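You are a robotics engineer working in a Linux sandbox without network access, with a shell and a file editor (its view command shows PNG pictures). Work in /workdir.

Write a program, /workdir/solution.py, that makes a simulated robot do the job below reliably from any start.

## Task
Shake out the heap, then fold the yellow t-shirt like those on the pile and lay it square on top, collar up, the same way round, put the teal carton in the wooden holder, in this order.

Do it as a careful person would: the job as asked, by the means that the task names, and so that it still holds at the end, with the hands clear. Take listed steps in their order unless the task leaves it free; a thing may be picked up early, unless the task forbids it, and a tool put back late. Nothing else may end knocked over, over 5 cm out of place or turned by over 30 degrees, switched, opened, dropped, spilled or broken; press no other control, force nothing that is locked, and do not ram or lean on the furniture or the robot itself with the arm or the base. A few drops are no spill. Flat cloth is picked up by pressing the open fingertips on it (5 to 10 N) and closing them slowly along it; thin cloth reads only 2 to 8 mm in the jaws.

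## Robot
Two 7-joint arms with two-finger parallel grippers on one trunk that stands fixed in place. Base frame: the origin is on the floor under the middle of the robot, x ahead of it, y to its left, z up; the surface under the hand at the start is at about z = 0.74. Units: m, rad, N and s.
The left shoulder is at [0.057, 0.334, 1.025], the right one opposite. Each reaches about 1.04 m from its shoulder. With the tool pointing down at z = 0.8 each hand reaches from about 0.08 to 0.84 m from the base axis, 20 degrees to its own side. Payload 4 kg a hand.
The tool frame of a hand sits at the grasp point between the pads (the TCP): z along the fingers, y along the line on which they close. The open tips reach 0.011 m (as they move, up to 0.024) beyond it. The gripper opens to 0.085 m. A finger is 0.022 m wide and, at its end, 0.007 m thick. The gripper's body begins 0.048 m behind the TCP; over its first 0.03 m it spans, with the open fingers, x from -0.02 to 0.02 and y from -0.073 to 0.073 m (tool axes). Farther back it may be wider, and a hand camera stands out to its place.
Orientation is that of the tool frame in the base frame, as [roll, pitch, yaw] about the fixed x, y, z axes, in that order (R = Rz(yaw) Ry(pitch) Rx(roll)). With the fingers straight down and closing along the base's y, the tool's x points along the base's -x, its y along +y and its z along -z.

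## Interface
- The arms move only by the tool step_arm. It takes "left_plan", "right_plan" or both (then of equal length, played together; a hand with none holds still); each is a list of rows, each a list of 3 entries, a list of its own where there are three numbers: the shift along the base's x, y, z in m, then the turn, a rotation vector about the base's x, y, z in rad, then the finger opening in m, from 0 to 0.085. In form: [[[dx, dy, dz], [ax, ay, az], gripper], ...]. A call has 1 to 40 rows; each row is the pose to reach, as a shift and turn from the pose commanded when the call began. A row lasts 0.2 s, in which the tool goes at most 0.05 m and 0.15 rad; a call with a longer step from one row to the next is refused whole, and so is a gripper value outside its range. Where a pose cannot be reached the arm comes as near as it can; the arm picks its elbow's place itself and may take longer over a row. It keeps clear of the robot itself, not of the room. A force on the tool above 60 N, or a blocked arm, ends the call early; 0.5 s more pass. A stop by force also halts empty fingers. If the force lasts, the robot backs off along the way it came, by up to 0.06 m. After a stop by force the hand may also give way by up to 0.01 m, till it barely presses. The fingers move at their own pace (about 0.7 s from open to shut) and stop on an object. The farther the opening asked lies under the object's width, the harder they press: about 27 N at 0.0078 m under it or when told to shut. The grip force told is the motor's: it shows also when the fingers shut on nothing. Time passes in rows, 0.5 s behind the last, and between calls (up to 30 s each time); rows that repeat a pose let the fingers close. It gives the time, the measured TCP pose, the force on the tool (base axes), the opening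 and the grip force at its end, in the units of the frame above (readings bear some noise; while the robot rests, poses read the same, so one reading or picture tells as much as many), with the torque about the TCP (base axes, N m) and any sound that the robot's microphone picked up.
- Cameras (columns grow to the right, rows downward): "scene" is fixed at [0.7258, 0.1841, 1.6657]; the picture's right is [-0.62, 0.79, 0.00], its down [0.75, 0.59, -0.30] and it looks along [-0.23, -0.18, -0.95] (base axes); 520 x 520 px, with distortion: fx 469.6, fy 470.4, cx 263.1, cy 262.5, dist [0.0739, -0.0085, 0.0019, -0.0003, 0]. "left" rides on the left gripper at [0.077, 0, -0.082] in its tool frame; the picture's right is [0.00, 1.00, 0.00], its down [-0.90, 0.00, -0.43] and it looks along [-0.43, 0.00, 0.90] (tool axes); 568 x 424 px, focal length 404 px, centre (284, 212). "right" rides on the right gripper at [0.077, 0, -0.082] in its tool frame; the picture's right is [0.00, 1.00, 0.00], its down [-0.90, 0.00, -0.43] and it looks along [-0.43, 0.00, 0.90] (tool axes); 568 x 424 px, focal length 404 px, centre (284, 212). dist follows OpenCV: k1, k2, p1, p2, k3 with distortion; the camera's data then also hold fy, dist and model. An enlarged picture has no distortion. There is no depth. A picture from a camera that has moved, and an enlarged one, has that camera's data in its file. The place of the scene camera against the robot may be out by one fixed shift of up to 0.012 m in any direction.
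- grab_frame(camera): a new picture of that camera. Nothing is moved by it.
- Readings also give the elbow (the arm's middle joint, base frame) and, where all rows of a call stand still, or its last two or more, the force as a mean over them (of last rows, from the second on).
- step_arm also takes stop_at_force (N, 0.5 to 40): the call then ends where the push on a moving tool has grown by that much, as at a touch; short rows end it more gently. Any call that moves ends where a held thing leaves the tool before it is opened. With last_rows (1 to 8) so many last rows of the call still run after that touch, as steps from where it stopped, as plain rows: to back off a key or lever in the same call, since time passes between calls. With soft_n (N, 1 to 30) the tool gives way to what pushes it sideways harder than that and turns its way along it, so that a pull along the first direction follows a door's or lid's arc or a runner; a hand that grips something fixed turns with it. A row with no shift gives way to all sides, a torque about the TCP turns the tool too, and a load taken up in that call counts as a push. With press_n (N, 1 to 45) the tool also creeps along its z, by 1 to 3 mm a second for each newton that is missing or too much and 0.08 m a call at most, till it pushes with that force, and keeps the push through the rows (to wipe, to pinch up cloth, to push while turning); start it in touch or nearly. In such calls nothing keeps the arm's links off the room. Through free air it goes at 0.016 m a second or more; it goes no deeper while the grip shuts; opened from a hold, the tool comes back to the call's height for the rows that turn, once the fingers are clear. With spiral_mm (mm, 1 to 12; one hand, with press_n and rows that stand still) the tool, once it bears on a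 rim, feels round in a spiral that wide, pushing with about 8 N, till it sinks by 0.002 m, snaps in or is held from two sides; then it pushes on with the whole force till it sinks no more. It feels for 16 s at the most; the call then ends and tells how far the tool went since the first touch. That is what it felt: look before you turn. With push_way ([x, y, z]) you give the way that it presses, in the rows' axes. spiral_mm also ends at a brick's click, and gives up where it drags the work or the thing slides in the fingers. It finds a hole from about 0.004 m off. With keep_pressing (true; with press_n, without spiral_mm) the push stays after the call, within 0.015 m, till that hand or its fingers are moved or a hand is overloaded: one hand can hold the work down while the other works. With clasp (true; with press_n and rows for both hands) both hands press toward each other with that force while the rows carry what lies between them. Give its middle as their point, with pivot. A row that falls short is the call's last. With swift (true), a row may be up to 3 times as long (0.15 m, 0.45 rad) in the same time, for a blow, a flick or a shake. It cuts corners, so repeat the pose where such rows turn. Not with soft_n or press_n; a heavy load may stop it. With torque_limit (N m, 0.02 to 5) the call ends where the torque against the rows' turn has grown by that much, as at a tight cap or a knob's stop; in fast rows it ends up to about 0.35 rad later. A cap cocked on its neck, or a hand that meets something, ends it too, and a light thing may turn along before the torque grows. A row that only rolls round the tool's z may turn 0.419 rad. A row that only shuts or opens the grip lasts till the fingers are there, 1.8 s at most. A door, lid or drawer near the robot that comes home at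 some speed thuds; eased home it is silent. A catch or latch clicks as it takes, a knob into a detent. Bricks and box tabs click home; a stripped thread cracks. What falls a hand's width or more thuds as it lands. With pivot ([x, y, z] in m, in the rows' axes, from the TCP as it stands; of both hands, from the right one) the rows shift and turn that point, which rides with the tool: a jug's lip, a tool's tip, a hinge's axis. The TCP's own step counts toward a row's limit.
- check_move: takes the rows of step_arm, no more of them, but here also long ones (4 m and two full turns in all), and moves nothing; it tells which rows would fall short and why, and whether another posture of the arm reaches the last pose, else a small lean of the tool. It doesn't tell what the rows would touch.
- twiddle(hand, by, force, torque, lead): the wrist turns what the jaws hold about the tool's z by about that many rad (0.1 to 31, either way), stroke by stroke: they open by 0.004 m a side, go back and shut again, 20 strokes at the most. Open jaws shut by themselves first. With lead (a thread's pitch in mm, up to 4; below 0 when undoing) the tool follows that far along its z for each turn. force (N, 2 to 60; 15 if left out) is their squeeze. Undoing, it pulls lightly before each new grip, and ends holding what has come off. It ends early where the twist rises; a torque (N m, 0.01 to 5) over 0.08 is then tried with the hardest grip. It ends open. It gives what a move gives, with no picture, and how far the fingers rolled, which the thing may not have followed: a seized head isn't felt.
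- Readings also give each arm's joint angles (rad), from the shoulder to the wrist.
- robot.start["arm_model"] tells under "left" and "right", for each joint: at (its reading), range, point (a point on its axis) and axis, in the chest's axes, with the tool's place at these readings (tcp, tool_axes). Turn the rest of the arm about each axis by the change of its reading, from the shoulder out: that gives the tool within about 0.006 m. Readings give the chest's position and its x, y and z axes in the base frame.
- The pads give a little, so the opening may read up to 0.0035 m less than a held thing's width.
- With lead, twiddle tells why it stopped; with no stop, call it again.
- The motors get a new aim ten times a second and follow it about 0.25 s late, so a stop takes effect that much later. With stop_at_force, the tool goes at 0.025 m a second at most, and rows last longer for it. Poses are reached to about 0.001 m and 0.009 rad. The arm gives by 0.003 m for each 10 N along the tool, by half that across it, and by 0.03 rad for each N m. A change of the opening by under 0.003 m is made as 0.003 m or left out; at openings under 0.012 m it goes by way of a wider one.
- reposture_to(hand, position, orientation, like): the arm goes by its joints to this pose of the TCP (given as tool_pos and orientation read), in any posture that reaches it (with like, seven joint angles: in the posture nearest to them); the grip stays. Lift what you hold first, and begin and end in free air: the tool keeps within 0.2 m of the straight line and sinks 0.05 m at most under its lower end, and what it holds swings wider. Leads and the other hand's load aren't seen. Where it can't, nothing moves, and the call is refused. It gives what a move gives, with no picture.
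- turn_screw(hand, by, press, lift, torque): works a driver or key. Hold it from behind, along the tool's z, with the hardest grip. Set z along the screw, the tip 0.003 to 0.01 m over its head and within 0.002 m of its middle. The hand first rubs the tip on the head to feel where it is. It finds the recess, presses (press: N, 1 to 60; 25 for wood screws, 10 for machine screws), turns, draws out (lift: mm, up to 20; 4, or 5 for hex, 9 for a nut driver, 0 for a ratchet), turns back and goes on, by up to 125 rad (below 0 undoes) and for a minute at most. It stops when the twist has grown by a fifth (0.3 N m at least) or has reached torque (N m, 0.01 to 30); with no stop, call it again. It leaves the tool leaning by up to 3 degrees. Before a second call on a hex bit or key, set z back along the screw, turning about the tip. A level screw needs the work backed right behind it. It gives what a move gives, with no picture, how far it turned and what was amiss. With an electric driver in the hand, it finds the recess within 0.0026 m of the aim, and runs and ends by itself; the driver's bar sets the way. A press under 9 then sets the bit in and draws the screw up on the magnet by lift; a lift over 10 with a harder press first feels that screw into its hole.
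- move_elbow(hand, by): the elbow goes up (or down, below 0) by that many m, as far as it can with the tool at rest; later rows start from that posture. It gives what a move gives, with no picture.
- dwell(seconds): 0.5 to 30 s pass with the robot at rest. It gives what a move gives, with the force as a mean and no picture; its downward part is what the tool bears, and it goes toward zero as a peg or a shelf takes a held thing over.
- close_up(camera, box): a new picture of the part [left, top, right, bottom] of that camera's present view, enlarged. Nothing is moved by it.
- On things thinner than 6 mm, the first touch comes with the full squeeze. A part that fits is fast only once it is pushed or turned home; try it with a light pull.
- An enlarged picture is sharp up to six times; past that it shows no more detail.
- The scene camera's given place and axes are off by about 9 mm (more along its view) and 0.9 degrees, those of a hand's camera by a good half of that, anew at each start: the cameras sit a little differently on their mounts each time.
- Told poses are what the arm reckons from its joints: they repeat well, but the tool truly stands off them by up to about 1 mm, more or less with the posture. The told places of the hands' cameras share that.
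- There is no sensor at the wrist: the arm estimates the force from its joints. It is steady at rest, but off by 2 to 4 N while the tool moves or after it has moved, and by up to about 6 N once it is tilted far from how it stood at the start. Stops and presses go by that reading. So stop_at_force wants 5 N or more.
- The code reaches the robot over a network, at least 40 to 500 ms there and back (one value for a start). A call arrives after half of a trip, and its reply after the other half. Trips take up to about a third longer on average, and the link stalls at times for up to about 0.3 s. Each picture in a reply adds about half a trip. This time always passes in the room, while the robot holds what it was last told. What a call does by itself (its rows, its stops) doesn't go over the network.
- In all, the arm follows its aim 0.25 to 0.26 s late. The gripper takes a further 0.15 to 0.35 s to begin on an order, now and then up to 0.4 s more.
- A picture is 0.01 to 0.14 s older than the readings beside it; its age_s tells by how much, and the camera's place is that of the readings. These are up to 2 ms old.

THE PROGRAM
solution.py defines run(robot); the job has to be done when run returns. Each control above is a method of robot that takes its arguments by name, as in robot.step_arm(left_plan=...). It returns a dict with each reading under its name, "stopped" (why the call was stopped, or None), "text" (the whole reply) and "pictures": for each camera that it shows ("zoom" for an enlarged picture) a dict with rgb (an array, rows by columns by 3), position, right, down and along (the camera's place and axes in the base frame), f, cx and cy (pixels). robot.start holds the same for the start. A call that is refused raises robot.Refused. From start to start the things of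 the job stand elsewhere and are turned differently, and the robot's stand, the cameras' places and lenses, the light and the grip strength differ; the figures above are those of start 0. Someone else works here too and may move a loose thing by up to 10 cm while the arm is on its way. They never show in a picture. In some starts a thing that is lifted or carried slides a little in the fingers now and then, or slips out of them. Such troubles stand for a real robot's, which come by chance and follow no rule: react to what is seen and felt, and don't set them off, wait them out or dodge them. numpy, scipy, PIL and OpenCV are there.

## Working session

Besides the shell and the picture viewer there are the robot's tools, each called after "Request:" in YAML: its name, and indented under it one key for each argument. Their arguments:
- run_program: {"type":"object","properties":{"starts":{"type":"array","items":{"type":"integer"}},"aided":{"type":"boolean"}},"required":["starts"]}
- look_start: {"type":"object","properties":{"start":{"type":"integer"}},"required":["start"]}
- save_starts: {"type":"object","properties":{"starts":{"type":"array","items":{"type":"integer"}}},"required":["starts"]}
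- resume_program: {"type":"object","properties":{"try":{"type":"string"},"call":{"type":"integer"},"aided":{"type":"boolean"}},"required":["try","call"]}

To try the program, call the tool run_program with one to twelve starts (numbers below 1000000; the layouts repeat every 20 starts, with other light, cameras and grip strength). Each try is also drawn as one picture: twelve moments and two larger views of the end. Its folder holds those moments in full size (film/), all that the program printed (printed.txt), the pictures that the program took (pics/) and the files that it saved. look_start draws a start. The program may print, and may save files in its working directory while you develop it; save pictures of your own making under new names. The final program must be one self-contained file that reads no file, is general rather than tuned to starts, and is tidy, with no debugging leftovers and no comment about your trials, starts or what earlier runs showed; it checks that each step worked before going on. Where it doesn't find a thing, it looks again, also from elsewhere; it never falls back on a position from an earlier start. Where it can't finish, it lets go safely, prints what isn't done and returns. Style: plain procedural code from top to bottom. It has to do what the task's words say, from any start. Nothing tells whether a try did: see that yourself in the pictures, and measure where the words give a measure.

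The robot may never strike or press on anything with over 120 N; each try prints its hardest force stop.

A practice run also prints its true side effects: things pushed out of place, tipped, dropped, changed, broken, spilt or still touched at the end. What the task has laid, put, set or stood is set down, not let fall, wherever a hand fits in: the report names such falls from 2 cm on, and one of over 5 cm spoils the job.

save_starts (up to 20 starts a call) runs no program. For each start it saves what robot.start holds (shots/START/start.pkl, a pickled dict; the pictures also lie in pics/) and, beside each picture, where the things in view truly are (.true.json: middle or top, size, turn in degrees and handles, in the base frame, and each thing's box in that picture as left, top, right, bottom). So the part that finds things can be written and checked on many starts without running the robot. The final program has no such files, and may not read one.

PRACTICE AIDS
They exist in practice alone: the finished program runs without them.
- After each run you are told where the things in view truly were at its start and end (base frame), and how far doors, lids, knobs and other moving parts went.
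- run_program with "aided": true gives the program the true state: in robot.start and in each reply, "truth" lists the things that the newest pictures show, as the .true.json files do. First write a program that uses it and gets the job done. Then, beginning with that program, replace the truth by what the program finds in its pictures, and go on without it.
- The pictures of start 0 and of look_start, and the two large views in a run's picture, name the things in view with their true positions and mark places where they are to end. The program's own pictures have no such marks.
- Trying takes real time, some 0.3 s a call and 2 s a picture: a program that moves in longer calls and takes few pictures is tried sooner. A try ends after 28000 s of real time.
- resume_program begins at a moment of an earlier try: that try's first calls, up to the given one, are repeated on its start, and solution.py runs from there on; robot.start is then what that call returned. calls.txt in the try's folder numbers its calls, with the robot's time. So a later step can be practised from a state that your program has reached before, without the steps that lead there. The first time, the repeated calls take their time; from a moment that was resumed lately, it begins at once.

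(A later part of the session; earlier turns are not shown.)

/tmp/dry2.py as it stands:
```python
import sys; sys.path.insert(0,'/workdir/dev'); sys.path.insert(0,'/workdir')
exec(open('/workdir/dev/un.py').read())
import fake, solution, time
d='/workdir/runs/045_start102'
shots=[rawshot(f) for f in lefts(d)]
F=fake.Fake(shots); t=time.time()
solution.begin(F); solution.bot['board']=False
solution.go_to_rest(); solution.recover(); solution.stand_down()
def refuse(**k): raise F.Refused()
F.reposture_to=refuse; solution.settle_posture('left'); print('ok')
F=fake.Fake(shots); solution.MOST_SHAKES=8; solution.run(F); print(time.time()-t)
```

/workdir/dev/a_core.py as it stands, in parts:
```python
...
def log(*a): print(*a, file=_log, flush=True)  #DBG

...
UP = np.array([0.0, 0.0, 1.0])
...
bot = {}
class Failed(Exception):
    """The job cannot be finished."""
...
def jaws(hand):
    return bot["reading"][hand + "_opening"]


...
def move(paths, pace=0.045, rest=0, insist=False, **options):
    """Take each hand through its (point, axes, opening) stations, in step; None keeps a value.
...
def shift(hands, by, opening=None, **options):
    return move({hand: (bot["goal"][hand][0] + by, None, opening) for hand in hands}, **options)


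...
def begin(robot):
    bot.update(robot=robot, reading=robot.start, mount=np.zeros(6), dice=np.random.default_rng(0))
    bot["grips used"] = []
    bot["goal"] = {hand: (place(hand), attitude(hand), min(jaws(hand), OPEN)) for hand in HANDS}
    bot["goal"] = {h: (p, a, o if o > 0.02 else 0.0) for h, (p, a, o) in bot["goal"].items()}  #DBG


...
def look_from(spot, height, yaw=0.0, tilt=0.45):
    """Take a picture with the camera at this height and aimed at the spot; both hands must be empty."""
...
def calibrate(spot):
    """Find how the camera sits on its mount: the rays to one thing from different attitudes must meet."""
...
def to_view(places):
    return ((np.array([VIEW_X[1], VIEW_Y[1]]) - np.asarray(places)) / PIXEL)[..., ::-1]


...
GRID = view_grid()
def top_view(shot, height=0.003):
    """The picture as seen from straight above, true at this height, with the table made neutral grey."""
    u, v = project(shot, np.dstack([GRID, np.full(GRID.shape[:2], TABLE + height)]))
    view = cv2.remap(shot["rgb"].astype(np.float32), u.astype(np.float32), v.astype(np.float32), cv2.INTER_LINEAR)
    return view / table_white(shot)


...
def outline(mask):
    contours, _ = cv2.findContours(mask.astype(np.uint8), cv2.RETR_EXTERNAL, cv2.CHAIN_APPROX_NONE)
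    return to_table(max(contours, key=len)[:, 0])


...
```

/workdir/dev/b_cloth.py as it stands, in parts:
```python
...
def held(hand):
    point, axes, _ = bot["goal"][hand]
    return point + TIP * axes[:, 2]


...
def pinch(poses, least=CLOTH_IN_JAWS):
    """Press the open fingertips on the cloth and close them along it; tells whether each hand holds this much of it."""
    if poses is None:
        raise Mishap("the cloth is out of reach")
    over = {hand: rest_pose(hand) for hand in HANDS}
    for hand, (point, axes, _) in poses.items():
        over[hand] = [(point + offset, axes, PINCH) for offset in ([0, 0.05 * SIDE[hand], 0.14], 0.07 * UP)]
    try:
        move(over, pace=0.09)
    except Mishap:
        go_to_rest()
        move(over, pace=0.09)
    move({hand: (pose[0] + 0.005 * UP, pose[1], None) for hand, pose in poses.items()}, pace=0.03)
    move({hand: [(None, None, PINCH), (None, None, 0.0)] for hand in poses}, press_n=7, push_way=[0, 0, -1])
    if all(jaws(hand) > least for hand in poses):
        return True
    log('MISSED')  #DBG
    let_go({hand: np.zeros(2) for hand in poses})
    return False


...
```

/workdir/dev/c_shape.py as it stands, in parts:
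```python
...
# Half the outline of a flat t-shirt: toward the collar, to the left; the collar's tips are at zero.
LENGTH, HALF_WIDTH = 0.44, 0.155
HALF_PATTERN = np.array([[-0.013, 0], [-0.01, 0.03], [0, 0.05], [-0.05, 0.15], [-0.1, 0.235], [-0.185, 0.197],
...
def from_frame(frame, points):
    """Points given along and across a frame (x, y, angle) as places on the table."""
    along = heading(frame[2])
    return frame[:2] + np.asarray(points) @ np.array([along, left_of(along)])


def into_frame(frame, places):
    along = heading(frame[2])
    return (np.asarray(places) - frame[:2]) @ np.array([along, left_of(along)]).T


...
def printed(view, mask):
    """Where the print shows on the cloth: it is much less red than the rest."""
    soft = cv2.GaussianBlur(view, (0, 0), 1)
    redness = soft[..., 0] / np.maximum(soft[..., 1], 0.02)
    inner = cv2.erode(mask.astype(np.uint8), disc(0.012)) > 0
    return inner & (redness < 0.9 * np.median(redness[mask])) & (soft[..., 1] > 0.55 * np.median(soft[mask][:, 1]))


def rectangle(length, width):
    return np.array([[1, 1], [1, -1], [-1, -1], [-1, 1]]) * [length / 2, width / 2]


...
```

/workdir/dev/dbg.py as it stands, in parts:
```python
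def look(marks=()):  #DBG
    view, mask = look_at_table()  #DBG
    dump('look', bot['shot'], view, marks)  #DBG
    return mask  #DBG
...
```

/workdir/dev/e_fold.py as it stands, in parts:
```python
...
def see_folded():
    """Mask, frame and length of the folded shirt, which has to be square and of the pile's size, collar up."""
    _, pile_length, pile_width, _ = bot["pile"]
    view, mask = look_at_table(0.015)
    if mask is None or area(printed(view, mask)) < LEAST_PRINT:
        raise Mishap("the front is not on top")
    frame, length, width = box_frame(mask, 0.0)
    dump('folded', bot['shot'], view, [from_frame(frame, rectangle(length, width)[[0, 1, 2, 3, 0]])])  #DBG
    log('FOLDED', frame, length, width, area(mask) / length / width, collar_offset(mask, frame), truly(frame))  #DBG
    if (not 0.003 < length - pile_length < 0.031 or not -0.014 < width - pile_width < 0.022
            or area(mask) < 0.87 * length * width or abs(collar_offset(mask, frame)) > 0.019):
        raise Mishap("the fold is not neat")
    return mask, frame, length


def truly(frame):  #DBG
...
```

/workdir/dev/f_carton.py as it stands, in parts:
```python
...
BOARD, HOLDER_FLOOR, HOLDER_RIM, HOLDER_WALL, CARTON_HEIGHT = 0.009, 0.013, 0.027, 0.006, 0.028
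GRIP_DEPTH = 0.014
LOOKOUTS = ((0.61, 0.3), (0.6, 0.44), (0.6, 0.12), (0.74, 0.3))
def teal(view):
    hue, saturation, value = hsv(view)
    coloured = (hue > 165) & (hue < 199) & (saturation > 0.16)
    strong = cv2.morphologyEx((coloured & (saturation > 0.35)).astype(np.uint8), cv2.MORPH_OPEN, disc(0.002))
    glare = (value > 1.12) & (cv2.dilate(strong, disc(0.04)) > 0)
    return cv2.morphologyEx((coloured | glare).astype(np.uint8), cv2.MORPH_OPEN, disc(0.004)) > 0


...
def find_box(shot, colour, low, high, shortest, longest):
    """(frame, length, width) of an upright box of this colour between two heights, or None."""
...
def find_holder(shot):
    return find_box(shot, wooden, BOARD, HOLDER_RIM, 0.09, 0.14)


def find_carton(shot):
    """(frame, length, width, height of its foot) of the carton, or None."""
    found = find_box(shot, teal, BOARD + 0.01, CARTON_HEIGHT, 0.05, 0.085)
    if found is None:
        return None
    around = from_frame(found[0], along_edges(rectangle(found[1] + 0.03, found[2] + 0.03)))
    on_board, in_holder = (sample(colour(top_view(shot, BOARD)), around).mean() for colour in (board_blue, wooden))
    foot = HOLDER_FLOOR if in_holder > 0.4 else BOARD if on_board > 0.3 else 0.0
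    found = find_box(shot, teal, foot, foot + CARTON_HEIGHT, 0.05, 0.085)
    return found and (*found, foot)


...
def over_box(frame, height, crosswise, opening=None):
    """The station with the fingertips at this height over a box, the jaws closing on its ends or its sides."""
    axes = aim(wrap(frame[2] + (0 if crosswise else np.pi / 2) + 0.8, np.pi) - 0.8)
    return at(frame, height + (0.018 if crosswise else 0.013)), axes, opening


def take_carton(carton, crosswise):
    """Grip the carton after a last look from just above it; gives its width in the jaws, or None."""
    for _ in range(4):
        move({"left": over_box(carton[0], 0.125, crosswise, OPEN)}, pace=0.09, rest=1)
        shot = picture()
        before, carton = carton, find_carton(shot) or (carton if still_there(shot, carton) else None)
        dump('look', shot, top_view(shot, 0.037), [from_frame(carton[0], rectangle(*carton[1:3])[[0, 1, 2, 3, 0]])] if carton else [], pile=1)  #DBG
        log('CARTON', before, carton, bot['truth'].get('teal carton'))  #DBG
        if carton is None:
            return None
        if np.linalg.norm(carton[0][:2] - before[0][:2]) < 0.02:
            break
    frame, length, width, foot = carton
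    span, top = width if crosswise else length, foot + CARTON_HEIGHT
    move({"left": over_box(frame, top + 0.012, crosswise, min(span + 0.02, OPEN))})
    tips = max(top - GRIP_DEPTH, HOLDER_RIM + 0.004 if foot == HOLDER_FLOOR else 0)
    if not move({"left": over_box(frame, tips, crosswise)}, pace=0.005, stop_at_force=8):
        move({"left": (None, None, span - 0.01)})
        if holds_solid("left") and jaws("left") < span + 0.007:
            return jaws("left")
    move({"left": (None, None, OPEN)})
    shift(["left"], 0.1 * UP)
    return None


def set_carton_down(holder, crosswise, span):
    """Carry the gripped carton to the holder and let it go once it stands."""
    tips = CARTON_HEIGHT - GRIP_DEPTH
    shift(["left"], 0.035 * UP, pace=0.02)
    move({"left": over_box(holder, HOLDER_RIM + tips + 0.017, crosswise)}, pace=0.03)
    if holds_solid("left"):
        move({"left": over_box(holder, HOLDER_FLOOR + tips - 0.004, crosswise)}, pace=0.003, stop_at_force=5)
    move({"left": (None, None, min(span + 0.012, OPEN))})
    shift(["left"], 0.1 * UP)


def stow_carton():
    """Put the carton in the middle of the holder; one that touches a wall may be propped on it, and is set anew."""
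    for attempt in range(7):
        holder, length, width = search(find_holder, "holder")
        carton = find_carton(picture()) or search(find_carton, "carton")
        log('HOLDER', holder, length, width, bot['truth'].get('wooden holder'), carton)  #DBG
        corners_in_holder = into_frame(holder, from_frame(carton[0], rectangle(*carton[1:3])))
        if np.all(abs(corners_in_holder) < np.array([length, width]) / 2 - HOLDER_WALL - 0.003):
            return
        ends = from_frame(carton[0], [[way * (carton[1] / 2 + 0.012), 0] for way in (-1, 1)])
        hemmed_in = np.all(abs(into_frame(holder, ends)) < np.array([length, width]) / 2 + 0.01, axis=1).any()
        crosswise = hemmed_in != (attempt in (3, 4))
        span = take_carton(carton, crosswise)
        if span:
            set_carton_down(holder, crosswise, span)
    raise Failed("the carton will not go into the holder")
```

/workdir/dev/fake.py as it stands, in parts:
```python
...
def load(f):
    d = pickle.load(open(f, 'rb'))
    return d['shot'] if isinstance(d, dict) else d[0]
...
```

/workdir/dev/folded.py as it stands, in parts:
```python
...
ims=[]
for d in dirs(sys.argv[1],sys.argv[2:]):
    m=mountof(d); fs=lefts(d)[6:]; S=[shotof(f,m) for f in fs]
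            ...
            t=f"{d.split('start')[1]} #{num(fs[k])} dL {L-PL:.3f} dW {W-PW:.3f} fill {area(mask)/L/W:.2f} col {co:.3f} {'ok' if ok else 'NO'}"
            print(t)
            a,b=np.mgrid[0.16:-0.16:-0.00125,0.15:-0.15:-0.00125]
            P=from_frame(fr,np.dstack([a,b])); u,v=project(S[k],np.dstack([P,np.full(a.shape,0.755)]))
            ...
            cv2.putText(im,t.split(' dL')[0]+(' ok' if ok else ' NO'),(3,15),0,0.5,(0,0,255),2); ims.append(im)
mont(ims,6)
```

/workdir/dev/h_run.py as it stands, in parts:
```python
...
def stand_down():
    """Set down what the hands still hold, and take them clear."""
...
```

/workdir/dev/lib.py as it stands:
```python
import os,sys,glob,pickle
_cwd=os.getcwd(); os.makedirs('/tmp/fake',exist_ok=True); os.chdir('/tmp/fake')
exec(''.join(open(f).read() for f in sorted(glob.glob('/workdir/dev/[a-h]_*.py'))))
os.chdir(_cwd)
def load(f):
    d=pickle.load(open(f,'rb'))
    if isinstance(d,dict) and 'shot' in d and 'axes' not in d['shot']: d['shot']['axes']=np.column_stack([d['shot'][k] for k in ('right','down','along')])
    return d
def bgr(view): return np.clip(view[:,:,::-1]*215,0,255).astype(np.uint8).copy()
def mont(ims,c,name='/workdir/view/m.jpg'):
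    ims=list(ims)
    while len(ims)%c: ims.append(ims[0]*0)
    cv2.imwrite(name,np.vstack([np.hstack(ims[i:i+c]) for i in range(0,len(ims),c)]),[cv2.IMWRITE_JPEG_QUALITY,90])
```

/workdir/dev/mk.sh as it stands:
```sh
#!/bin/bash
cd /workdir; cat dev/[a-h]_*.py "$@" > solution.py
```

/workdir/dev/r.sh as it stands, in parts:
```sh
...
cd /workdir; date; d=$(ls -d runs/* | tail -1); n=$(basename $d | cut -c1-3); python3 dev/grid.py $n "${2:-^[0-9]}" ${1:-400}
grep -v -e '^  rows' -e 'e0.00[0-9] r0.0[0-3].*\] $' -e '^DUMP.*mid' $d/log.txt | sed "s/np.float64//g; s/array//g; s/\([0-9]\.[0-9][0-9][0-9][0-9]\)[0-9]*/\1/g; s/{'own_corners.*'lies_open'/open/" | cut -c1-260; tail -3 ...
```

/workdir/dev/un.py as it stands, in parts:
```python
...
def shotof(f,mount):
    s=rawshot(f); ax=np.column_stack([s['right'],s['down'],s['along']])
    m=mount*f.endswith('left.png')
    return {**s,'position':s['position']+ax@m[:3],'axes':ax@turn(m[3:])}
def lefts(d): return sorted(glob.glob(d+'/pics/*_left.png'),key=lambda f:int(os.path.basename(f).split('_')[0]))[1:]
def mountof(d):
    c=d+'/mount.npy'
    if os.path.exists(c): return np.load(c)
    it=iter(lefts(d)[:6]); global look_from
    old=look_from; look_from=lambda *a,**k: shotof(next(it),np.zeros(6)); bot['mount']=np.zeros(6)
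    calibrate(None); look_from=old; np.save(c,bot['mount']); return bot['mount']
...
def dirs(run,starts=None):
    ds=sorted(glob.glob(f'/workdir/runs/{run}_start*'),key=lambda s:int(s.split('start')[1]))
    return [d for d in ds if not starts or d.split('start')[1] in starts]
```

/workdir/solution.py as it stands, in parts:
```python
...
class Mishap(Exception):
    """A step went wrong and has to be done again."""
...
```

```bash
cd /workdir; python3 - <<'EOF'
p='/workdir/dev/f_carton.py'; s=open(p).read()
i=s.index('def stow_carton')
s=s[:i]+'''def stow_carton():
    """Put the carton in the middle of the holder; one that touches a wall may be propped on it, and is set anew."""
    holder = search(find_holder, "holder")
    for attempt in range(7):
        shot = look_from(holder[0][:2] - [0.09, -0.03], 0.48)
        holder = find_holder(shot) or holder  # A carton on its rim hides the holder's outline.
        carton = find_carton(shot) or search(find_carton, "carton")
        log('HOLDER', holder, bot['truth'].get('wooden holder'), carton)  #DBG
        frame, outside = holder[0], np.array(holder[1:]) / 2
        corners = into_frame(frame, from_frame(carton[0], rectangle(*carton[1:3])))
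        if np.all(abs(corners) < outside - HOLDER_WALL - 0.003):
            return
        ends = into_frame(frame, from_frame(carton[0], [[way * (carton[1] / 2 + 0.012), 0] for way in (-1, 1)]))
        hemmed_in = np.all(abs(ends) < outside + 0.01, axis=1).any()
        crosswise = hemmed_in != (attempt in (3, 4))
        if take_carton(carton, crosswise, HOLDER_RIM + 0.004 if hemmed_in else 0.0):
            set_carton_down(frame, crosswise)
    raise Failed("the carton will not go into the holder")
'''
def rep(a,b):
    global s
    assert s.count(a)==1,a
    s=s.replace(a,b)
rep('''def take_carton(carton, crosswise):
    """Grip the carton after a last look from just above it; gives its width in the jaws, or None."""''',
'''def take_carton(carton, crosswise, lowest):
    """Grip the carton, no lower than this, after a last look from just above it; tells whether it is held."""''')
rep('''        if carton is None:
            return None
        if np.linalg''','''        if carton is None:
            return False
        if np.linalg''')
rep('''    tips = max(top - GRIP_DEPTH, HOLDER_RIM + 0.004 if foot == HOLDER_FLOOR else 0)
    if not move({"left": over_box(frame, tips, crosswise)}, pace=0.005, stop_at_force=8):''',
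'''    if not move({"left": over_box(frame, max(top - GRIP_DEPTH, lowest), crosswise)}, pace=0.005, stop_at_force=8):''')
rep('''            return jaws("left")
''','''            return True
''')
rep('''    shift(["left"], 0.1 * UP)
    return None
''','''    shift(["left"], 0.1 * UP)
    return False
''')
rep('def set_carton_down(holder, crosswise, span):','def set_carton_down(holder, crosswise):')
rep('''    tips = CARTON_HEIGHT - GRIP_DEPTH
''','''    tips, span = CARTON_HEIGHT - GRIP_DEPTH, jaws("left")
''')
open(p,'w').write(s)
EOF
cat > /tmp/x_stage.py <<'EOF'


def run(robot):
    global search
    begin(robot)
    bot["goal"]["left"] = (*bot["goal"]["left"][:2], 0.058)
    H = np.array([0.715, 0.271, np.radians(4)])
    crosswise = False
    real = search
    search = lambda find, name: (H, 0.108, 0.071) if name == "holder" else real(find, name)
    for k, (along, across, spin) in enumerate(((-0.019, 0, 0), (0, 0.016, 0), (0.026, 0.004, 0.1), (0, 0, 0.7), (-0.045, -0.005, 0.2), (-0.075, 0, 0.0), (-0.03, -0.045, 0.3))):
        if k:
            c = search(find_carton, "carton"); crosswise = True
            if not take_carton(c, True, 0.031):
                print('staging grip failed'); continue
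        set_carton_down(np.append(from_frame(H, [along, across]), H[2] + spin), crosswise)
        if not k:
            calibrate(LOOKOUTS[0])
        look_from(LOOKOUTS[0], 0.48)
        short = lambda: [bot['truth'].get('teal carton', {}).get(q) for q in ('centre', 'yaw', 'tilt')] + [bot['reading']['time']]
        print(k, 'staged', short())
        try:
            stow_carton()
        except Failed as e:
            print(e)
        print(k, 'after', short())
    stand_down()
EOF
bash dev/mk.sh /tmp/x_stage.py
```

```text
(no output)
```

Request:
resume_program:
  try: "046_start108"
  call: 280
  aided: true

```text
start 108: the program ran to its end; ended at 1076 s after 249 calls; force stops 0; side effects: none; picture: runs/050_start108/film.png
truly, at the start (base frame, m): yellow t-shirt middle [0.674, 0.067, 0.772], its own corners (two of the hem, then the upper outer ends) [[0.67, 0.146, 0.741], [0.679, 0.074, 0.741], [0.576, 0.018, 0.741], [0.751, 0.122, 0.741]], the middle of its top edge [0.652, -0.017, 0.745], 20% lying open; teal carton middle [0.57, 0.261, 0.763], turned -82.0 degrees; wooden holder top [0.715, 0.271, 0.753], turned -86.0 degrees; folded yellow t-shirt middle [0.628, 0.428, 0.78], turned -85.0 degrees; pile board middle [0.636, 0.388, 0.753], turned -86.0 degrees; folded yellow t-shirt middle [0.64, 0.436, 0.759], turned -87.0 degrees
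truly, at the end (base frame, m): yellow t-shirt middle [0.596, 0.408, 0.806], its own corners (two of the hem, then the upper outer ends) [[0.659, 0.466, 0.809], [0.692, 0.397, 0.799], [0.601, 0.435, 0.795], [0.644, 0.385, 0.807]], the middle of its top edge [0.663, 0.382, 0.817], 23% lying open; teal carton middle [0.715, 0.267, 0.772], turned -28.0 degrees; wooden holder top [0.715, 0.271, 0.753], turned -86.0 degrees; folded yellow t-shirt middle [0.628, 0.428, 0.78], turned -85.0 degrees; folded yellow t-shirt middle [0.64, 0.435, 0.759], turned -87.0 degrees; pile board middle [0.636, 0.388, 0.753], turned -86.0 degrees
0 staged [[0.698, 0.27, 0.774], -87.0, 13, 738.0]
0 after [[0.717, 0.272, 0.767], -86.0, 0, 758.2]
1 staged [[0.717, 0.283, 0.774], -86.0, 27, 778.2]
1 after [[0.719, 0.272, 0.767], -86.0, 0, 817.1]
2 staged [[0.74, 0.277, 0.776], -80.0, 14, 837.7]
2 after [[0.725, 0.273, 0.767], -86.0, 0, 857.3]
3 staged [[0.717, 0.273, 0.781], -46.0, 0, 877.9]
3 after [[0.714, 0.271, 0.767], 94.0, 0, 903.6]
4 staged [[0.677, 0.264, 0.778], 105.0, 18, 923.1]
the carton will not go into the holder
4 after [[0.677, 0.264, 0.778], 105.0, 18, 972.0]
5 staged [[0.638, 0.266, 0.774], 94.0, 20, 991.9]
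5 after [[0.721, 0.271, 0.767], 94.0, 0, 1031.1]
6 staged [[0.697, 0.198, 0.759], 103.0, 90, 1051.3]
6 after [[0.715, 0.267, 0.772], -28.0, 90, 1073.1]
```

```bash
cd /workdir; awk '/t=923/,/t=94[0-9]/' runs/050_start108/log.txt | grep -v "^  rows\|^  r t" | sed 's/np.float64//g; s/array//g; s/\([0-9]\.[0-9][0-9][0-9]\)[0-9]*/\1/g' | cut -c1-330 | head -30; python3 - <<'EOF'
exec(open('/workdir/dev/un.py').read())
d='/workdir/runs/050_start108'
ims=[]
for f in sorted(glob.glob(d+'/*look.pkl')):
    D=load(f); t=D['truth'].get('teal carton')
    if t and abs(t['centre'][0]-0.677)<0.002:
        s=D['shot']; print(f,np.round(s['position'],3))
        if len(ims)<6:
            ims.append(s['rgb'][:,:,::-1].copy())
            v=top_view(s,0.03); a=bgr(v); b=a.copy(); b[teal(v)]=(255,0,255); q=np.round(to_view(np.array(t['centre'][:2]))).astype(int)
            ims.append(cv2.resize(np.hstack([i[q[1]-53:q[1]+53,q[0]-35:q[0]+36] for i in (a,b)]),(568,424),interpolation=cv2.INTER_NEAREST))
mont(ims,2)
EOF
```

```text
  l t=923.1 w2 [0.574 0.3   1.113] e0.001 r0.01 0.085 [-2.7, -0.3, 0.0] [0.2, 0.2, 0.1, 1.6, -0.0, 1.0, -0.1] 
  l t=924.9 w1 [0.589 0.301 1.112] e0.001 r0.01 0.085 [-4.0, -1.3, -0.1] [0.2, 0.2, 0.1, 1.5, -0.0, 1.0, -0.0] 
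HOLDER (([0.715     , 0.271     , 0.069]), 0.108, 0.071) {'name': 'wooden holder', 'top': [0.715, 0.271, 0.753], 'size': [0.056, 0.096], 'yaw': -86.0} (([0.679, 0.260, 0.278]), (0.077), (0.044), 0.0)
  l t=927.3 w2 [0.68  0.26  0.882] e0.001 r0.01 0.085 [-0.4, 0.9, 2.7] [0.2, 0.9, 0.2, 1.0, -0.1, 1.3, -0.3] 
DUMP 14_look {'own_corners': [[0.659, 0.466, 0.809], [0.692, 0.397, 0.799], [0.601, 0.435, 0.795], [0.644, 0.385, 0.807]], 'neck': [0.663, 0.382, 0.817], 'lies_open': 0.23, 'top_z': 0.847}
CARTON (([0.679, 0.260, 0.278]), (0.077), (0.044), 0.0) None {'name': 'teal carton', 'centre': [0.677, 0.264, 0.778], 'size': [0.038, 0.07, 0.028], 'yaw': 105.0, 'tilt': 18, 'foot_top_z': [0.753, 0.803]}
  l t=929.7 w1 [0.588 0.301 1.113] e0.001 r0.01 0.085 [-1.7, -1.5, 2.5] [0.2, 0.2, 0.1, 1.5, -0.0, 1.0, -0.0] 
HOLDER (([0.715     , 0.271     , 0.069]), 0.108, 0.071) {'name': 'wooden holder', 'top': [0.715, 0.271, 0.753], 'size': [0.056, 0.096], 'yaw': -86.0} (([0.679, 0.259, 0.255]), (0.077), (0.044), 0.0)
  l t=932.2 w1 [0.68  0.26  0.882] e0.001 r0.01 0.085 [-0.5, 0.6, 1.2] [0.2, 0.9, 0.2, 1.0, -0.1, 1.3, -0.3] 
DUMP 15_look {'own_corners': [[0.659, 0.466, 0.809], [0.692, 0.397, 0.799], [0.601, 0.435, 0.795], [0.644, 0.385, 0.807]], 'neck': [0.663, 0.382, 0.817], 'lies_open': 0.23, 'top_z': 0.847}
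CARTON (([0.679, 0.259, 0.255]), (0.077), (0.044), 0.0) None {'name': 'teal carton', 'centre': [0.677, 0.264, 0.778], 'size': [0.038, 0.07, 0.028], 'yaw': 105.0, 'tilt': 18, 'foot_top_z': [0.753, 0.803]}
  l t=934.5 w1 [0.588 0.301 1.113] e0.000 r0.01 0.085 [-4.5, 0.2, 2.3] [0.2, 0.2, 0.2, 1.5, -0.0, 1.0, -0.0] 
HOLDER (([0.715     , 0.271     , 0.069]), 0.108, 0.071) {'name': 'wooden holder', 'top': [0.715, 0.271, 0.753], 'size': [0.056, 0.096], 'yaw': -86.0} (([0.679, 0.259, 0.255]), (0.077), (0.044), 0.0)
  l t=937.0 w1 [0.68  0.26  0.883] e0.000 r0.01 0.085 [-0.2, 0.5, 1.5] [0.2, 0.9, 0.2, 1.0, -0.1, 1.3, -0.3] 
DUMP 16_look {'own_corners': [[0.659, 0.466, 0.809], [0.692, 0.397, 0.799], [0.601, 0.435, 0.795], [0.644, 0.385, 0.807]], 'neck': [0.663, 0.382, 0.817], 'lies_open': 0.23, 'top_z': 0.847}
CARTON (([0.679, 0.259, 0.255]), (0.077), (0.044), 0.0) None {'name': 'teal carton', 'centre': [0.677, 0.264, 0.778], 'size': [0.038, 0.07, 0.028], 'yaw': 105.0, 'tilt': 18, 'foot_top_z': [0.753, 0.803]}
  l t=939.3 w1 [0.588 0.301 1.112] e0.001 r0.01 0.085 [-1.6, 0.3, 1.1] [0.2, 0.2, 0.1, 1.5, -0.0, 1.0, -0.0] 
HOLDER (([0.715     , 0.271     , 0.069]), 0.108, 0.071) {'name': 'wooden holder', 'top': [0.715, 0.271, 0.753], 'size': [0.056, 0.096], 'yaw': -86.0} (([0.679, 0.260, 0.278]), (0.077), (0.044), 0.0)
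  l t=942.3 w1 [0.68  0.26  0.878] e0.001 r0.01 0.085 [-0.2, 1.2, 0.8] [-0.0, 0.9, -0.3, 1.0, 0.3, 1.3, 1.0] 
/workdir/runs/050_start108/14_look.pkl [0.756 0.28  0.962]
/workdir/runs/050_start108/15_look.pkl [0.756 0.278 0.962]
/workdir/runs/050_start108/16_look.pkl [0.756 0.278 0.962]
/workdir/runs/050_start108/17_look.pkl [0.701 0.184 0.958]
/workdir/runs/050_start108/18_look.pkl [0.698 0.183 0.957]
/workdir/runs/050_start108/19_look.pkl [0.756 0.281 0.962]
/workdir/runs/050_start108/20_look.pkl [0.755 0.279 0.963]
```

View /workdir/view/m.jpg

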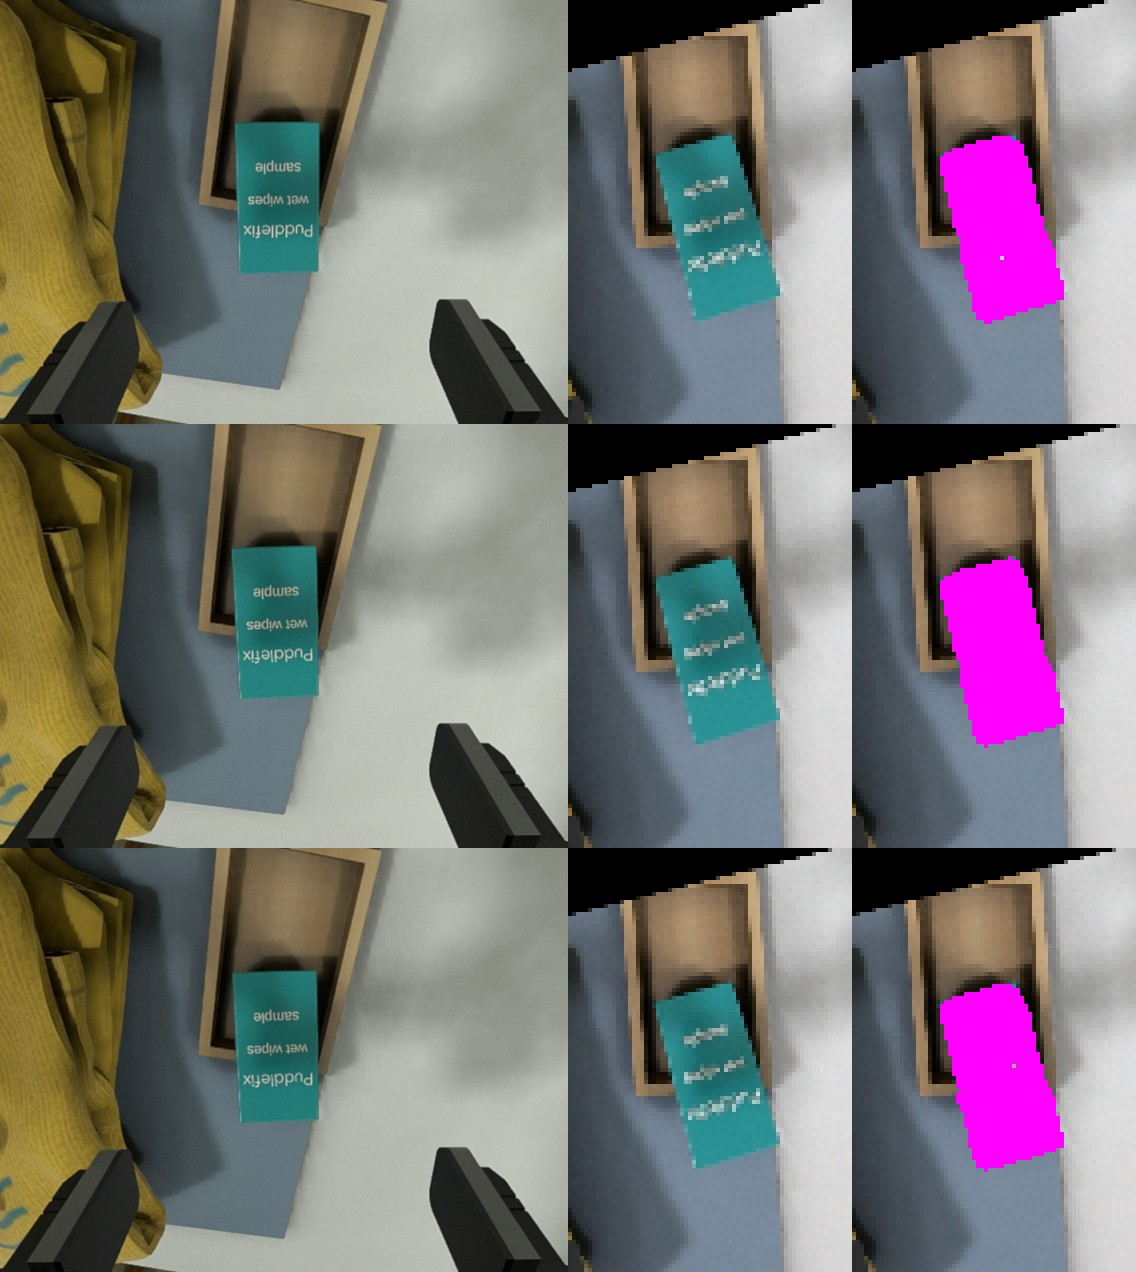

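```bash
cd /workdir; python3 - <<'EOF'
def rep(f,a,b):
    p='/workdir/dev/'+f; s=open(p).read()
    assert s.count(a)==1,(f,a,s.count(a))
    open(p,'w').write(s.replace(a,b))
rep('f_carton.py','find_box(shot, teal, BOARD + 0.01, CARTON_HEIGHT, 0.05, 0.085)','find_box(shot, teal, BOARD + 0.01, CARTON_HEIGHT, 0.05, 0.1)')
rep('f_carton.py','in_holder > 0.4','in_holder > 0.12')
rep('f_carton.py','find_box(shot, teal, foot, foot + CARTON_HEIGHT, 0.05, 0.085)','find_box(shot, teal, foot, foot + CARTON_HEIGHT, 0.05, 0.09)')
EOF
python3 dev/cart.py 050 049 042; python3 - <<'EOF'
exec(open('/workdir/dev/un.py').read())
for d in dirs('046'):
    m=mountof(d); o=[]
    for f in lefts(d)[-5:]:
        s=shotof(f,m); c=find_carton(s); o.append(c and (np.round(c[0][:2],3).tolist(),round(c[1],3),c[3]))
    print(d[-3:],str(o).replace('np.float64',''))
EOF
sed -i 's/enumerate((.*)):$/enumerate(((-0.045, -0.005, 0.2), (-0.035, 0, 0), (-0.058, 0.003, -0.1))):/' /tmp/x_stage.py; bash dev/mk.sh /tmp/x_stage.py; tail -22 solution.py | grep enumerate
```

```text
91 29 carton [[0.002, 0.013], [0.006, 0.052], [0.009, 0.072]] holder [0.0012 0.0017 0.0022]
105 [([0.578, 0.292], (0.073), 0.009), ([0.579, 0.292], (0.074), 0.009), ([0.579, 0.292], (0.071), 0.009), ([0.725, 0.274], (0.067), 0.013), ([0.725, 0.274], (0.067), 0.013)]
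106 [([0.546, 0.291], (0.072), 0.009), ([0.546, 0.291], (0.072), 0.009), ([0.546, 0.291], (0.072), 0.009), ([0.691, 0.277], (0.069), 0.013), ([0.691, 0.277], (0.069), 0.013)]
108 [([0.572, 0.26], (0.074), 0.009), ([0.572, 0.26], (0.074), 0.009), ([0.571, 0.26], (0.072), 0.009), ([0.704, 0.27], (0.07), 0.013), ([0.704, 0.27], (0.071), 0.013)]
109 [([0.553, 0.285], (0.074), 0.009), ([0.553, 0.285], (0.074), 0.009), ([0.552, 0.284], (0.071), 0.009), ([0.699, 0.288], (0.066), 0.013), ([0.699, 0.288], (0.066), 0.013)]
110 [([0.542, 0.282], (0.072), 0.009), ([0.542, 0.283], (0.072), 0.009), ([0.543, 0.283], (0.07), 0.009), ([0.686, 0.27], (0.069), 0.013), ([0.686, 0.27], (0.068), 0.013)]
112 [([0.544, 0.261], (0.072), 0.009), ([0.544, 0.261], (0.072), 0.009), ([0.544, 0.26], (0.072), 0.009), ([0.69, 0.254], (0.068), 0.013), ([0.69, 0.254], (0.068), 0.013)]
117 [([0.522, 0.259], (0.072), 0.009), ([0.522, 0.259], (0.072), 0.009), ([0.522, 0.259], (0.07), 0.009), ([0.669, 0.257], (0.066), 0.013), ([0.669, 0.257], (0.066), 0.013)]
118 [([0.561, 0.278], (0.075), 0.009), ([0.561, 0.277], (0.074), 0.009), ([0.562, 0.277], (0.072), 0.009), ([0.71, 0.272], (0.068), 0.013), ([0.71, 0.273], (0.068), 0.013)]
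121 [([0.566, 0.308], (0.075), 0.009), ([0.566, 0.308], (0.074), 0.009), ([0.566, 0.308], (0.073), 0.009), ([0.706, 0.256], (0.068), 0.013), ([0.706, 0.256], (0.068), 0.013)]
123 [([0.568, 0.315], (0.074), 0.009), ([0.568, 0.315], (0.073), 0.009), ([0.568, 0.315], (0.069), 0.009), ([0.704, 0.273], (0.067), 0.013), ([0.704, 0.273], (0.067), 0.013)]
127 [([0.543, 0.254], (0.073), 0.009), ([0.544, 0.254], (0.073), 0.009), ([0.543, 0.255], (0.071), 0.009), ([0.686, 0.257], (0.068), 0.013), ([0.686, 0.257], (0.068), 0.013)]
133 [([0.556, 0.299], (0.073), 0.009), ([0.556, 0.299], (0.073), 0.009), ([0.556, 0.3], (0.071), 0.009), ([0.701, 0.27], (0.068), 0.013), ([0.701, 0.27], (0.068), 0.013)]
    for k, (along, across, spin) in enumerate(((-0.045, -0.005, 0.2), (-0.035, 0, 0), (-0.058, 0.003, -0.1))):
```

Request:
resume_program:
  try: "046_start108"
  call: 280
  aided: true

```text
start 108: the program ran to its end; ended at 858 s after 103 calls; force stops 0; side effects: none; picture: runs/051_start108/film.png
truly, at the start (base frame, m): yellow t-shirt middle [0.674, 0.067, 0.772], its own corners (two of the hem, then the upper outer ends) [[0.67, 0.146, 0.741], [0.679, 0.074, 0.741], [0.576, 0.018, 0.741], [0.751, 0.122, 0.741]], the middle of its top edge [0.652, -0.017, 0.745], 20% lying open; teal carton middle [0.57, 0.261, 0.763], turned -82.0 degrees; wooden holder top [0.715, 0.271, 0.753], turned -86.0 degrees; folded yellow t-shirt middle [0.628, 0.428, 0.78], turned -85.0 degrees; pile board middle [0.636, 0.388, 0.753], turned -86.0 degrees; folded yellow t-shirt middle [0.64, 0.436, 0.759], turned -87.0 degrees
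truly, at the end (base frame, m): yellow t-shirt middle [0.596, 0.408, 0.806], its own corners (two of the hem, then the upper outer ends) [[0.659, 0.466, 0.809], [0.693, 0.397, 0.799], [0.601, 0.435, 0.795], [0.645, 0.386, 0.807]], the middle of its top edge [0.663, 0.382, 0.817], 23% lying open; teal carton middle [0.717, 0.272, 0.767], turned -86.0 degrees; wooden holder top [0.715, 0.271, 0.753], turned -86.0 degrees; folded yellow t-shirt middle [0.628, 0.428, 0.78], turned -85.0 degrees; folded yellow t-shirt middle [0.64, 0.436, 0.759], turned -87.0 degrees; pile board middle [0.636, 0.388, 0.753], turned -86.0 degrees
0 staged [[0.675, 0.264, 0.779], -76.0, 20, 736.2]
0 after [[0.716, 0.271, 0.767], -85.0, 0, 756.3]
1 staged [[0.686, 0.27, 0.776], -86.0, 16, 776.1]
1 after [[0.716, 0.272, 0.767], -86.0, 0, 796.0]
2 staged [[0.653, 0.27, 0.779], -91.0, 29, 815.8]
2 after [[0.717, 0.272, 0.767], -86.0, 0, 855.0]
```

```bash
cd /workdir; python3 dev/final.py; python3 dev/cart.py 042; python3 - <<'EOF'
s=open('/workdir/dev/folded.py').read()
s=s.replace("for d in dirs(sys.argv[1],sys.argv[2:]):","for d in sum([dirs(r,sys.argv[2:]) for r in sys.argv[1].split(',')],[]):")
s=s.replace("            print(t)\n","""            pr=into_frame(fr,GRID[printed(view,mask)]); 
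            if len(pr): print(t,'print',np.round(np.diff(np.percentile(pr,[2,98],axis=0),axis=0)[0],3),np.round(pr.mean(0),3))
            if L-PL<-0.02: continue
""")
s=s.replace("0.16:-0.16:-0.00125,0.15:-0.15:-0.00125","0.14:-0.14:-0.00125,0.125:-0.125:-0.00125").replace("mont(ims,6)","mont(ims,8)")
open('/workdir/dev/folded.py','w').write(s)
EOF
python3 dev/folded.py 045,046
```

```text
unused globals {'run'}
keys {'board', 'pile', 'grips used', 'reading', 'mount', 'robot', 'goal', 'dice'} lines 1308 long []
36 0 carton [[0.001, 0.009], [0.002, 0.035], [0.003, 0.052]] holder [0.0011 0.0015 0.0022]
100 #195 dL -0.001 dW 0.020 fill 0.90 col 0.000 NO print [0.044 0.098] [-0.033  0.013]
100 #318 dL 0.025 dW 0.007 fill 0.93 col 0.004 ok print [0.045 0.107] [-0.039  0.006]
101 #184 dL 0.017 dW -0.000 fill 0.92 col 0.008 ok print [0.047 0.103] [-0.038 -0.005]
102 #151 dL 0.017 dW -0.014 fill 0.94 col -0.008 NO print [0.044 0.109] [-0.037  0.   ]
103 #263 dL 0.020 dW 0.004 fill 0.91 col -0.004 ok print [0.045 0.108] [-0.037 -0.004]
104 #282 dL 0.020 dW 0.009 fill 0.93 col -0.010 ok print [0.044 0.106] [-0.036  0.008]
107 #148 dL 0.012 dW -0.000 fill 0.92 col -0.020 NO print [0.046 0.106] [-0.039  0.003]
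107 #305 dL 0.007 dW 0.021 fill 0.88 col 0.000 ok print [0.043 0.103] [-0.043  0.005]
107 #337 dL -0.029 dW 0.088 fill 0.69 col 0.014 NO print [0.048 0.058] [-0.055 -0.045]
107 #476 dL 0.025 dW 0.001 fill 0.92 col -0.014 ok print [0.043 0.106] [-0.034 -0.001]
107 #506 dL -0.037 dW 0.100 fill 0.77 col -0.034 NO print [0.043 0.098] [-0.044 -0.057]
107 #614 dL 0.020 dW 0.002 fill 0.93 col 0.000 ok print [0.044 0.106] [-0.04   0.001]
111 #149 dL 0.022 dW 0.008 fill 0.90 col 0.006 ok print [0.049 0.107] [-0.037  0.004]
113 #311 dL 0.021 dW -0.007 fill 0.88 col -0.008 ok print [0.044 0.104] [-0.042  0.009]
114 #172 dL -0.000 dW -0.006 fill 0.87 col -0.038 NO print [0.047 0.101] [-0.045 -0.001]
114 #349 dL 0.020 dW 0.017 fill 0.87 col 0.010 NO print [0.046 0.087] [-0.025  0.023]
114 #513 dL 0.019 dW -0.014 fill 0.91 col -0.004 NO print [0.044 0.105] [-0.039  0.003]
115 #243 dL 0.002 dW -0.011 fill 0.88 col -0.010 NO print [0.044 0.108] [-0.049  0.002]
116 #177 dL -0.021 dW 0.071 fill 0.79 col -0.040 NO print [0.039 0.087] [-0.035 -0.012]
116 #458 dL 0.005 dW 0.005 fill 0.93 col 0.000 ok print [0.042 0.104] [-0.048  0.001]
119 #185 dL 0.016 dW -0.002 fill 0.94 col -0.002 ok print [0.043 0.106] [-0.044  0.003]
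105 #164 dL 0.017 dW -0.006 fill 0.94 col -0.012 ok print [0.045 0.108] [-0.045  0.004]
106 #193 dL 0.011 dW -0.004 fill 0.90 col -0.008 ok print [0.045 0.103] [-0.04   0.001]
108 #149 dL 0.015 dW 0.017 fill 0.93 col 0.006 ok print [0.046 0.106] [-0.037  0.007]
108 #181 dL -0.029 dW 0.113 fill 0.67 col -0.032 NO print [0.011 0.005] [-0.027 -0.072]
108 #299 dL 0.018 dW 0.005 fill 0.91 col -0.006 ok print [0.044 0.109] [-0.037 -0.004]
109 #160 dL 0.026 dW -0.008 fill 0.91 col -0.002 ok print [0.043 0.105] [-0.037  0.002]
110 #170 dL 0.019 dW 0.007 fill 0.93 col 0.010 ok print [0.043 0.109] [-0.044  0.014]
112 #165 dL 0.023 dW -0.007 fill 0.93 col 0.006 ok print [0.044 0.11 ] [-0.038 -0.001]
117 #176 dL 0.006 dW -0.013 fill 0.92 col -0.008 ok print [0.045 0.102] [-0.047 -0.004]
118 #375 dL 0.032 dW -0.010 fill 0.95 col 0.010 NO print [0.044 0.108] [-0.035  0.006]
118 #511 dL 0.011 dW 0.006 fill 0.92 col -0.018 ok print [0.044 0.109] [-0.044 -0.003]
121 #175 dL 0.018 dW 0.010 fill 0.93 col -0.020 NO print [0.047 0.108] [-0.038  0.007]
121 #448 dL 0.019 dW -0.001 fill 0.90 col -0.006 ok print [0.044 0.106] [-0.046  0.002]
123 #167 dL 0.009 dW 0.004 fill 0.89 col -0.010 ok print [0.043 0.102] [-0.038  0.008]
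127 #166 dL 0.032 dW 0.008 fill 0.90 col 0.002 NO print [0.046 0.104] [-0.04   0.006]
127 #286 dL 0.009 dW 0.015 fill 0.86 col 0.016 NO print [0.044 0.096] [-0.043  0.004]
127 #444 dL 0.022 dW 0.001 fill 0.92 col 0.000 ok print [0.045 0.106] [-0.045  0.006]
133 #164 dL 0.007 dW -0.001 fill 0.93 col 0.006 ok print [0.043 0.105] [-0.049 -0.001]
```

View /workdir/view/m.jpg

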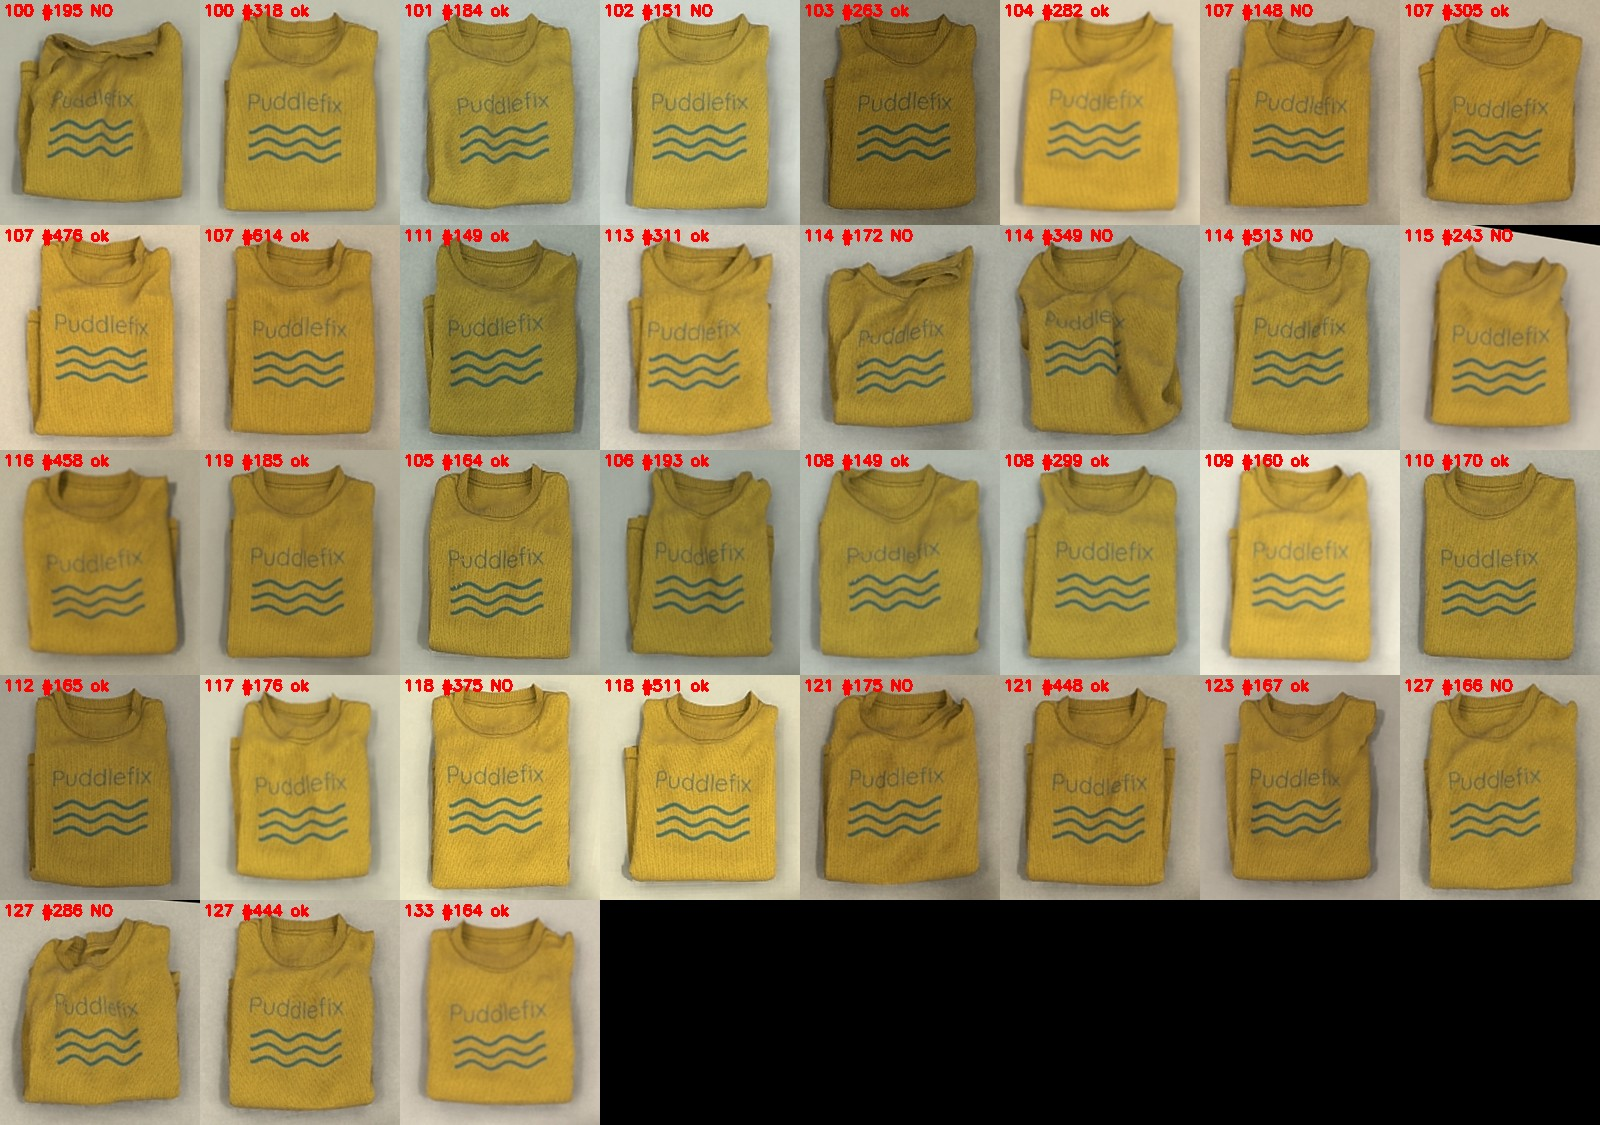

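```bash
cd /workdir; grep -n "def see_folded" -A16 dev/e_fold.py; python3 - <<'EOF'
def rep(f,a,b):
    p='/workdir/dev/'+f; s=open(p).read()
    assert s.count(a)==1,(f,a,s.count(a))
    open(p,'w').write(s.replace(a,b))
rep('b_cloth.py','for hand, pose in poses.items()}, pace=0.03)','for hand, pose in poses.items()}, pace=0.03, stop_at_force=20)')
rep('e_fold.py','''        raise Mishap("the fold is not neat")
''','''        raise Mishap("the fold is not neat")
    if np.ptp(np.percentile(into_frame(frame, GRID[printed(view, mask)])[:, 1], [2, 98])) < 0.88 * PRINT_WIDTH:
        raise Mishap("a crease runs through the print")
''')
rep('c_shape.py','LENGTH, HALF_WIDTH = 0.44, 0.155','LENGTH, HALF_WIDTH, PRINT_WIDTH = 0.44, 0.155, 0.11')
rep('e_fold.py','which has to be square and of','which has to be smooth, square and of')
EOF
python3 dev/final.py; timeout 500 python3 /tmp/dry2.py; cp solution.py dev/old/sol_052.py
```

```text
88:def see_folded():
89-    """Mask, frame and length of the folded shirt, which has to be square and of the pile's size, collar up."""
90-    _, pile_length, pile_width, _ = bot["pile"]
91-    view, mask = look_at_table(0.015)
92-    if mask is None or area(printed(view, mask)) < LEAST_PRINT:
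93-        raise Mishap("the front is not on top")
94-    frame, length, width = box_frame(mask, 0.0)
95-    dump('folded', bot['shot'], view, [from_frame(frame, rectangle(length, width)[[0, 1, 2, 3, 0]])])  #DBG
96-    log('FOLDED', frame, length, width, area(mask) / length / width, collar_offset(mask, frame), truly(frame))  #DBG
97-    if (not 0.003 < length - pile_length < 0.031 or not -0.014 < width - pile_width < 0.022
98-            or area(mask) < 0.87 * length * width or abs(collar_offset(mask, frame)) > 0.019):
99-        raise Mishap("the fold is not neat")
100-    return mask, frame, length
101-
102-
103-def truly(frame):  #DBG
104-    t = bot['truth'].get('yellow t-shirt')  #DBG
unused globals {'run'}
keys {'pile', 'robot', 'grips used', 'board', 'reading', 'mount', 'goal', 'dice'} lines 1310 long []
ok
4.725682020187378
```

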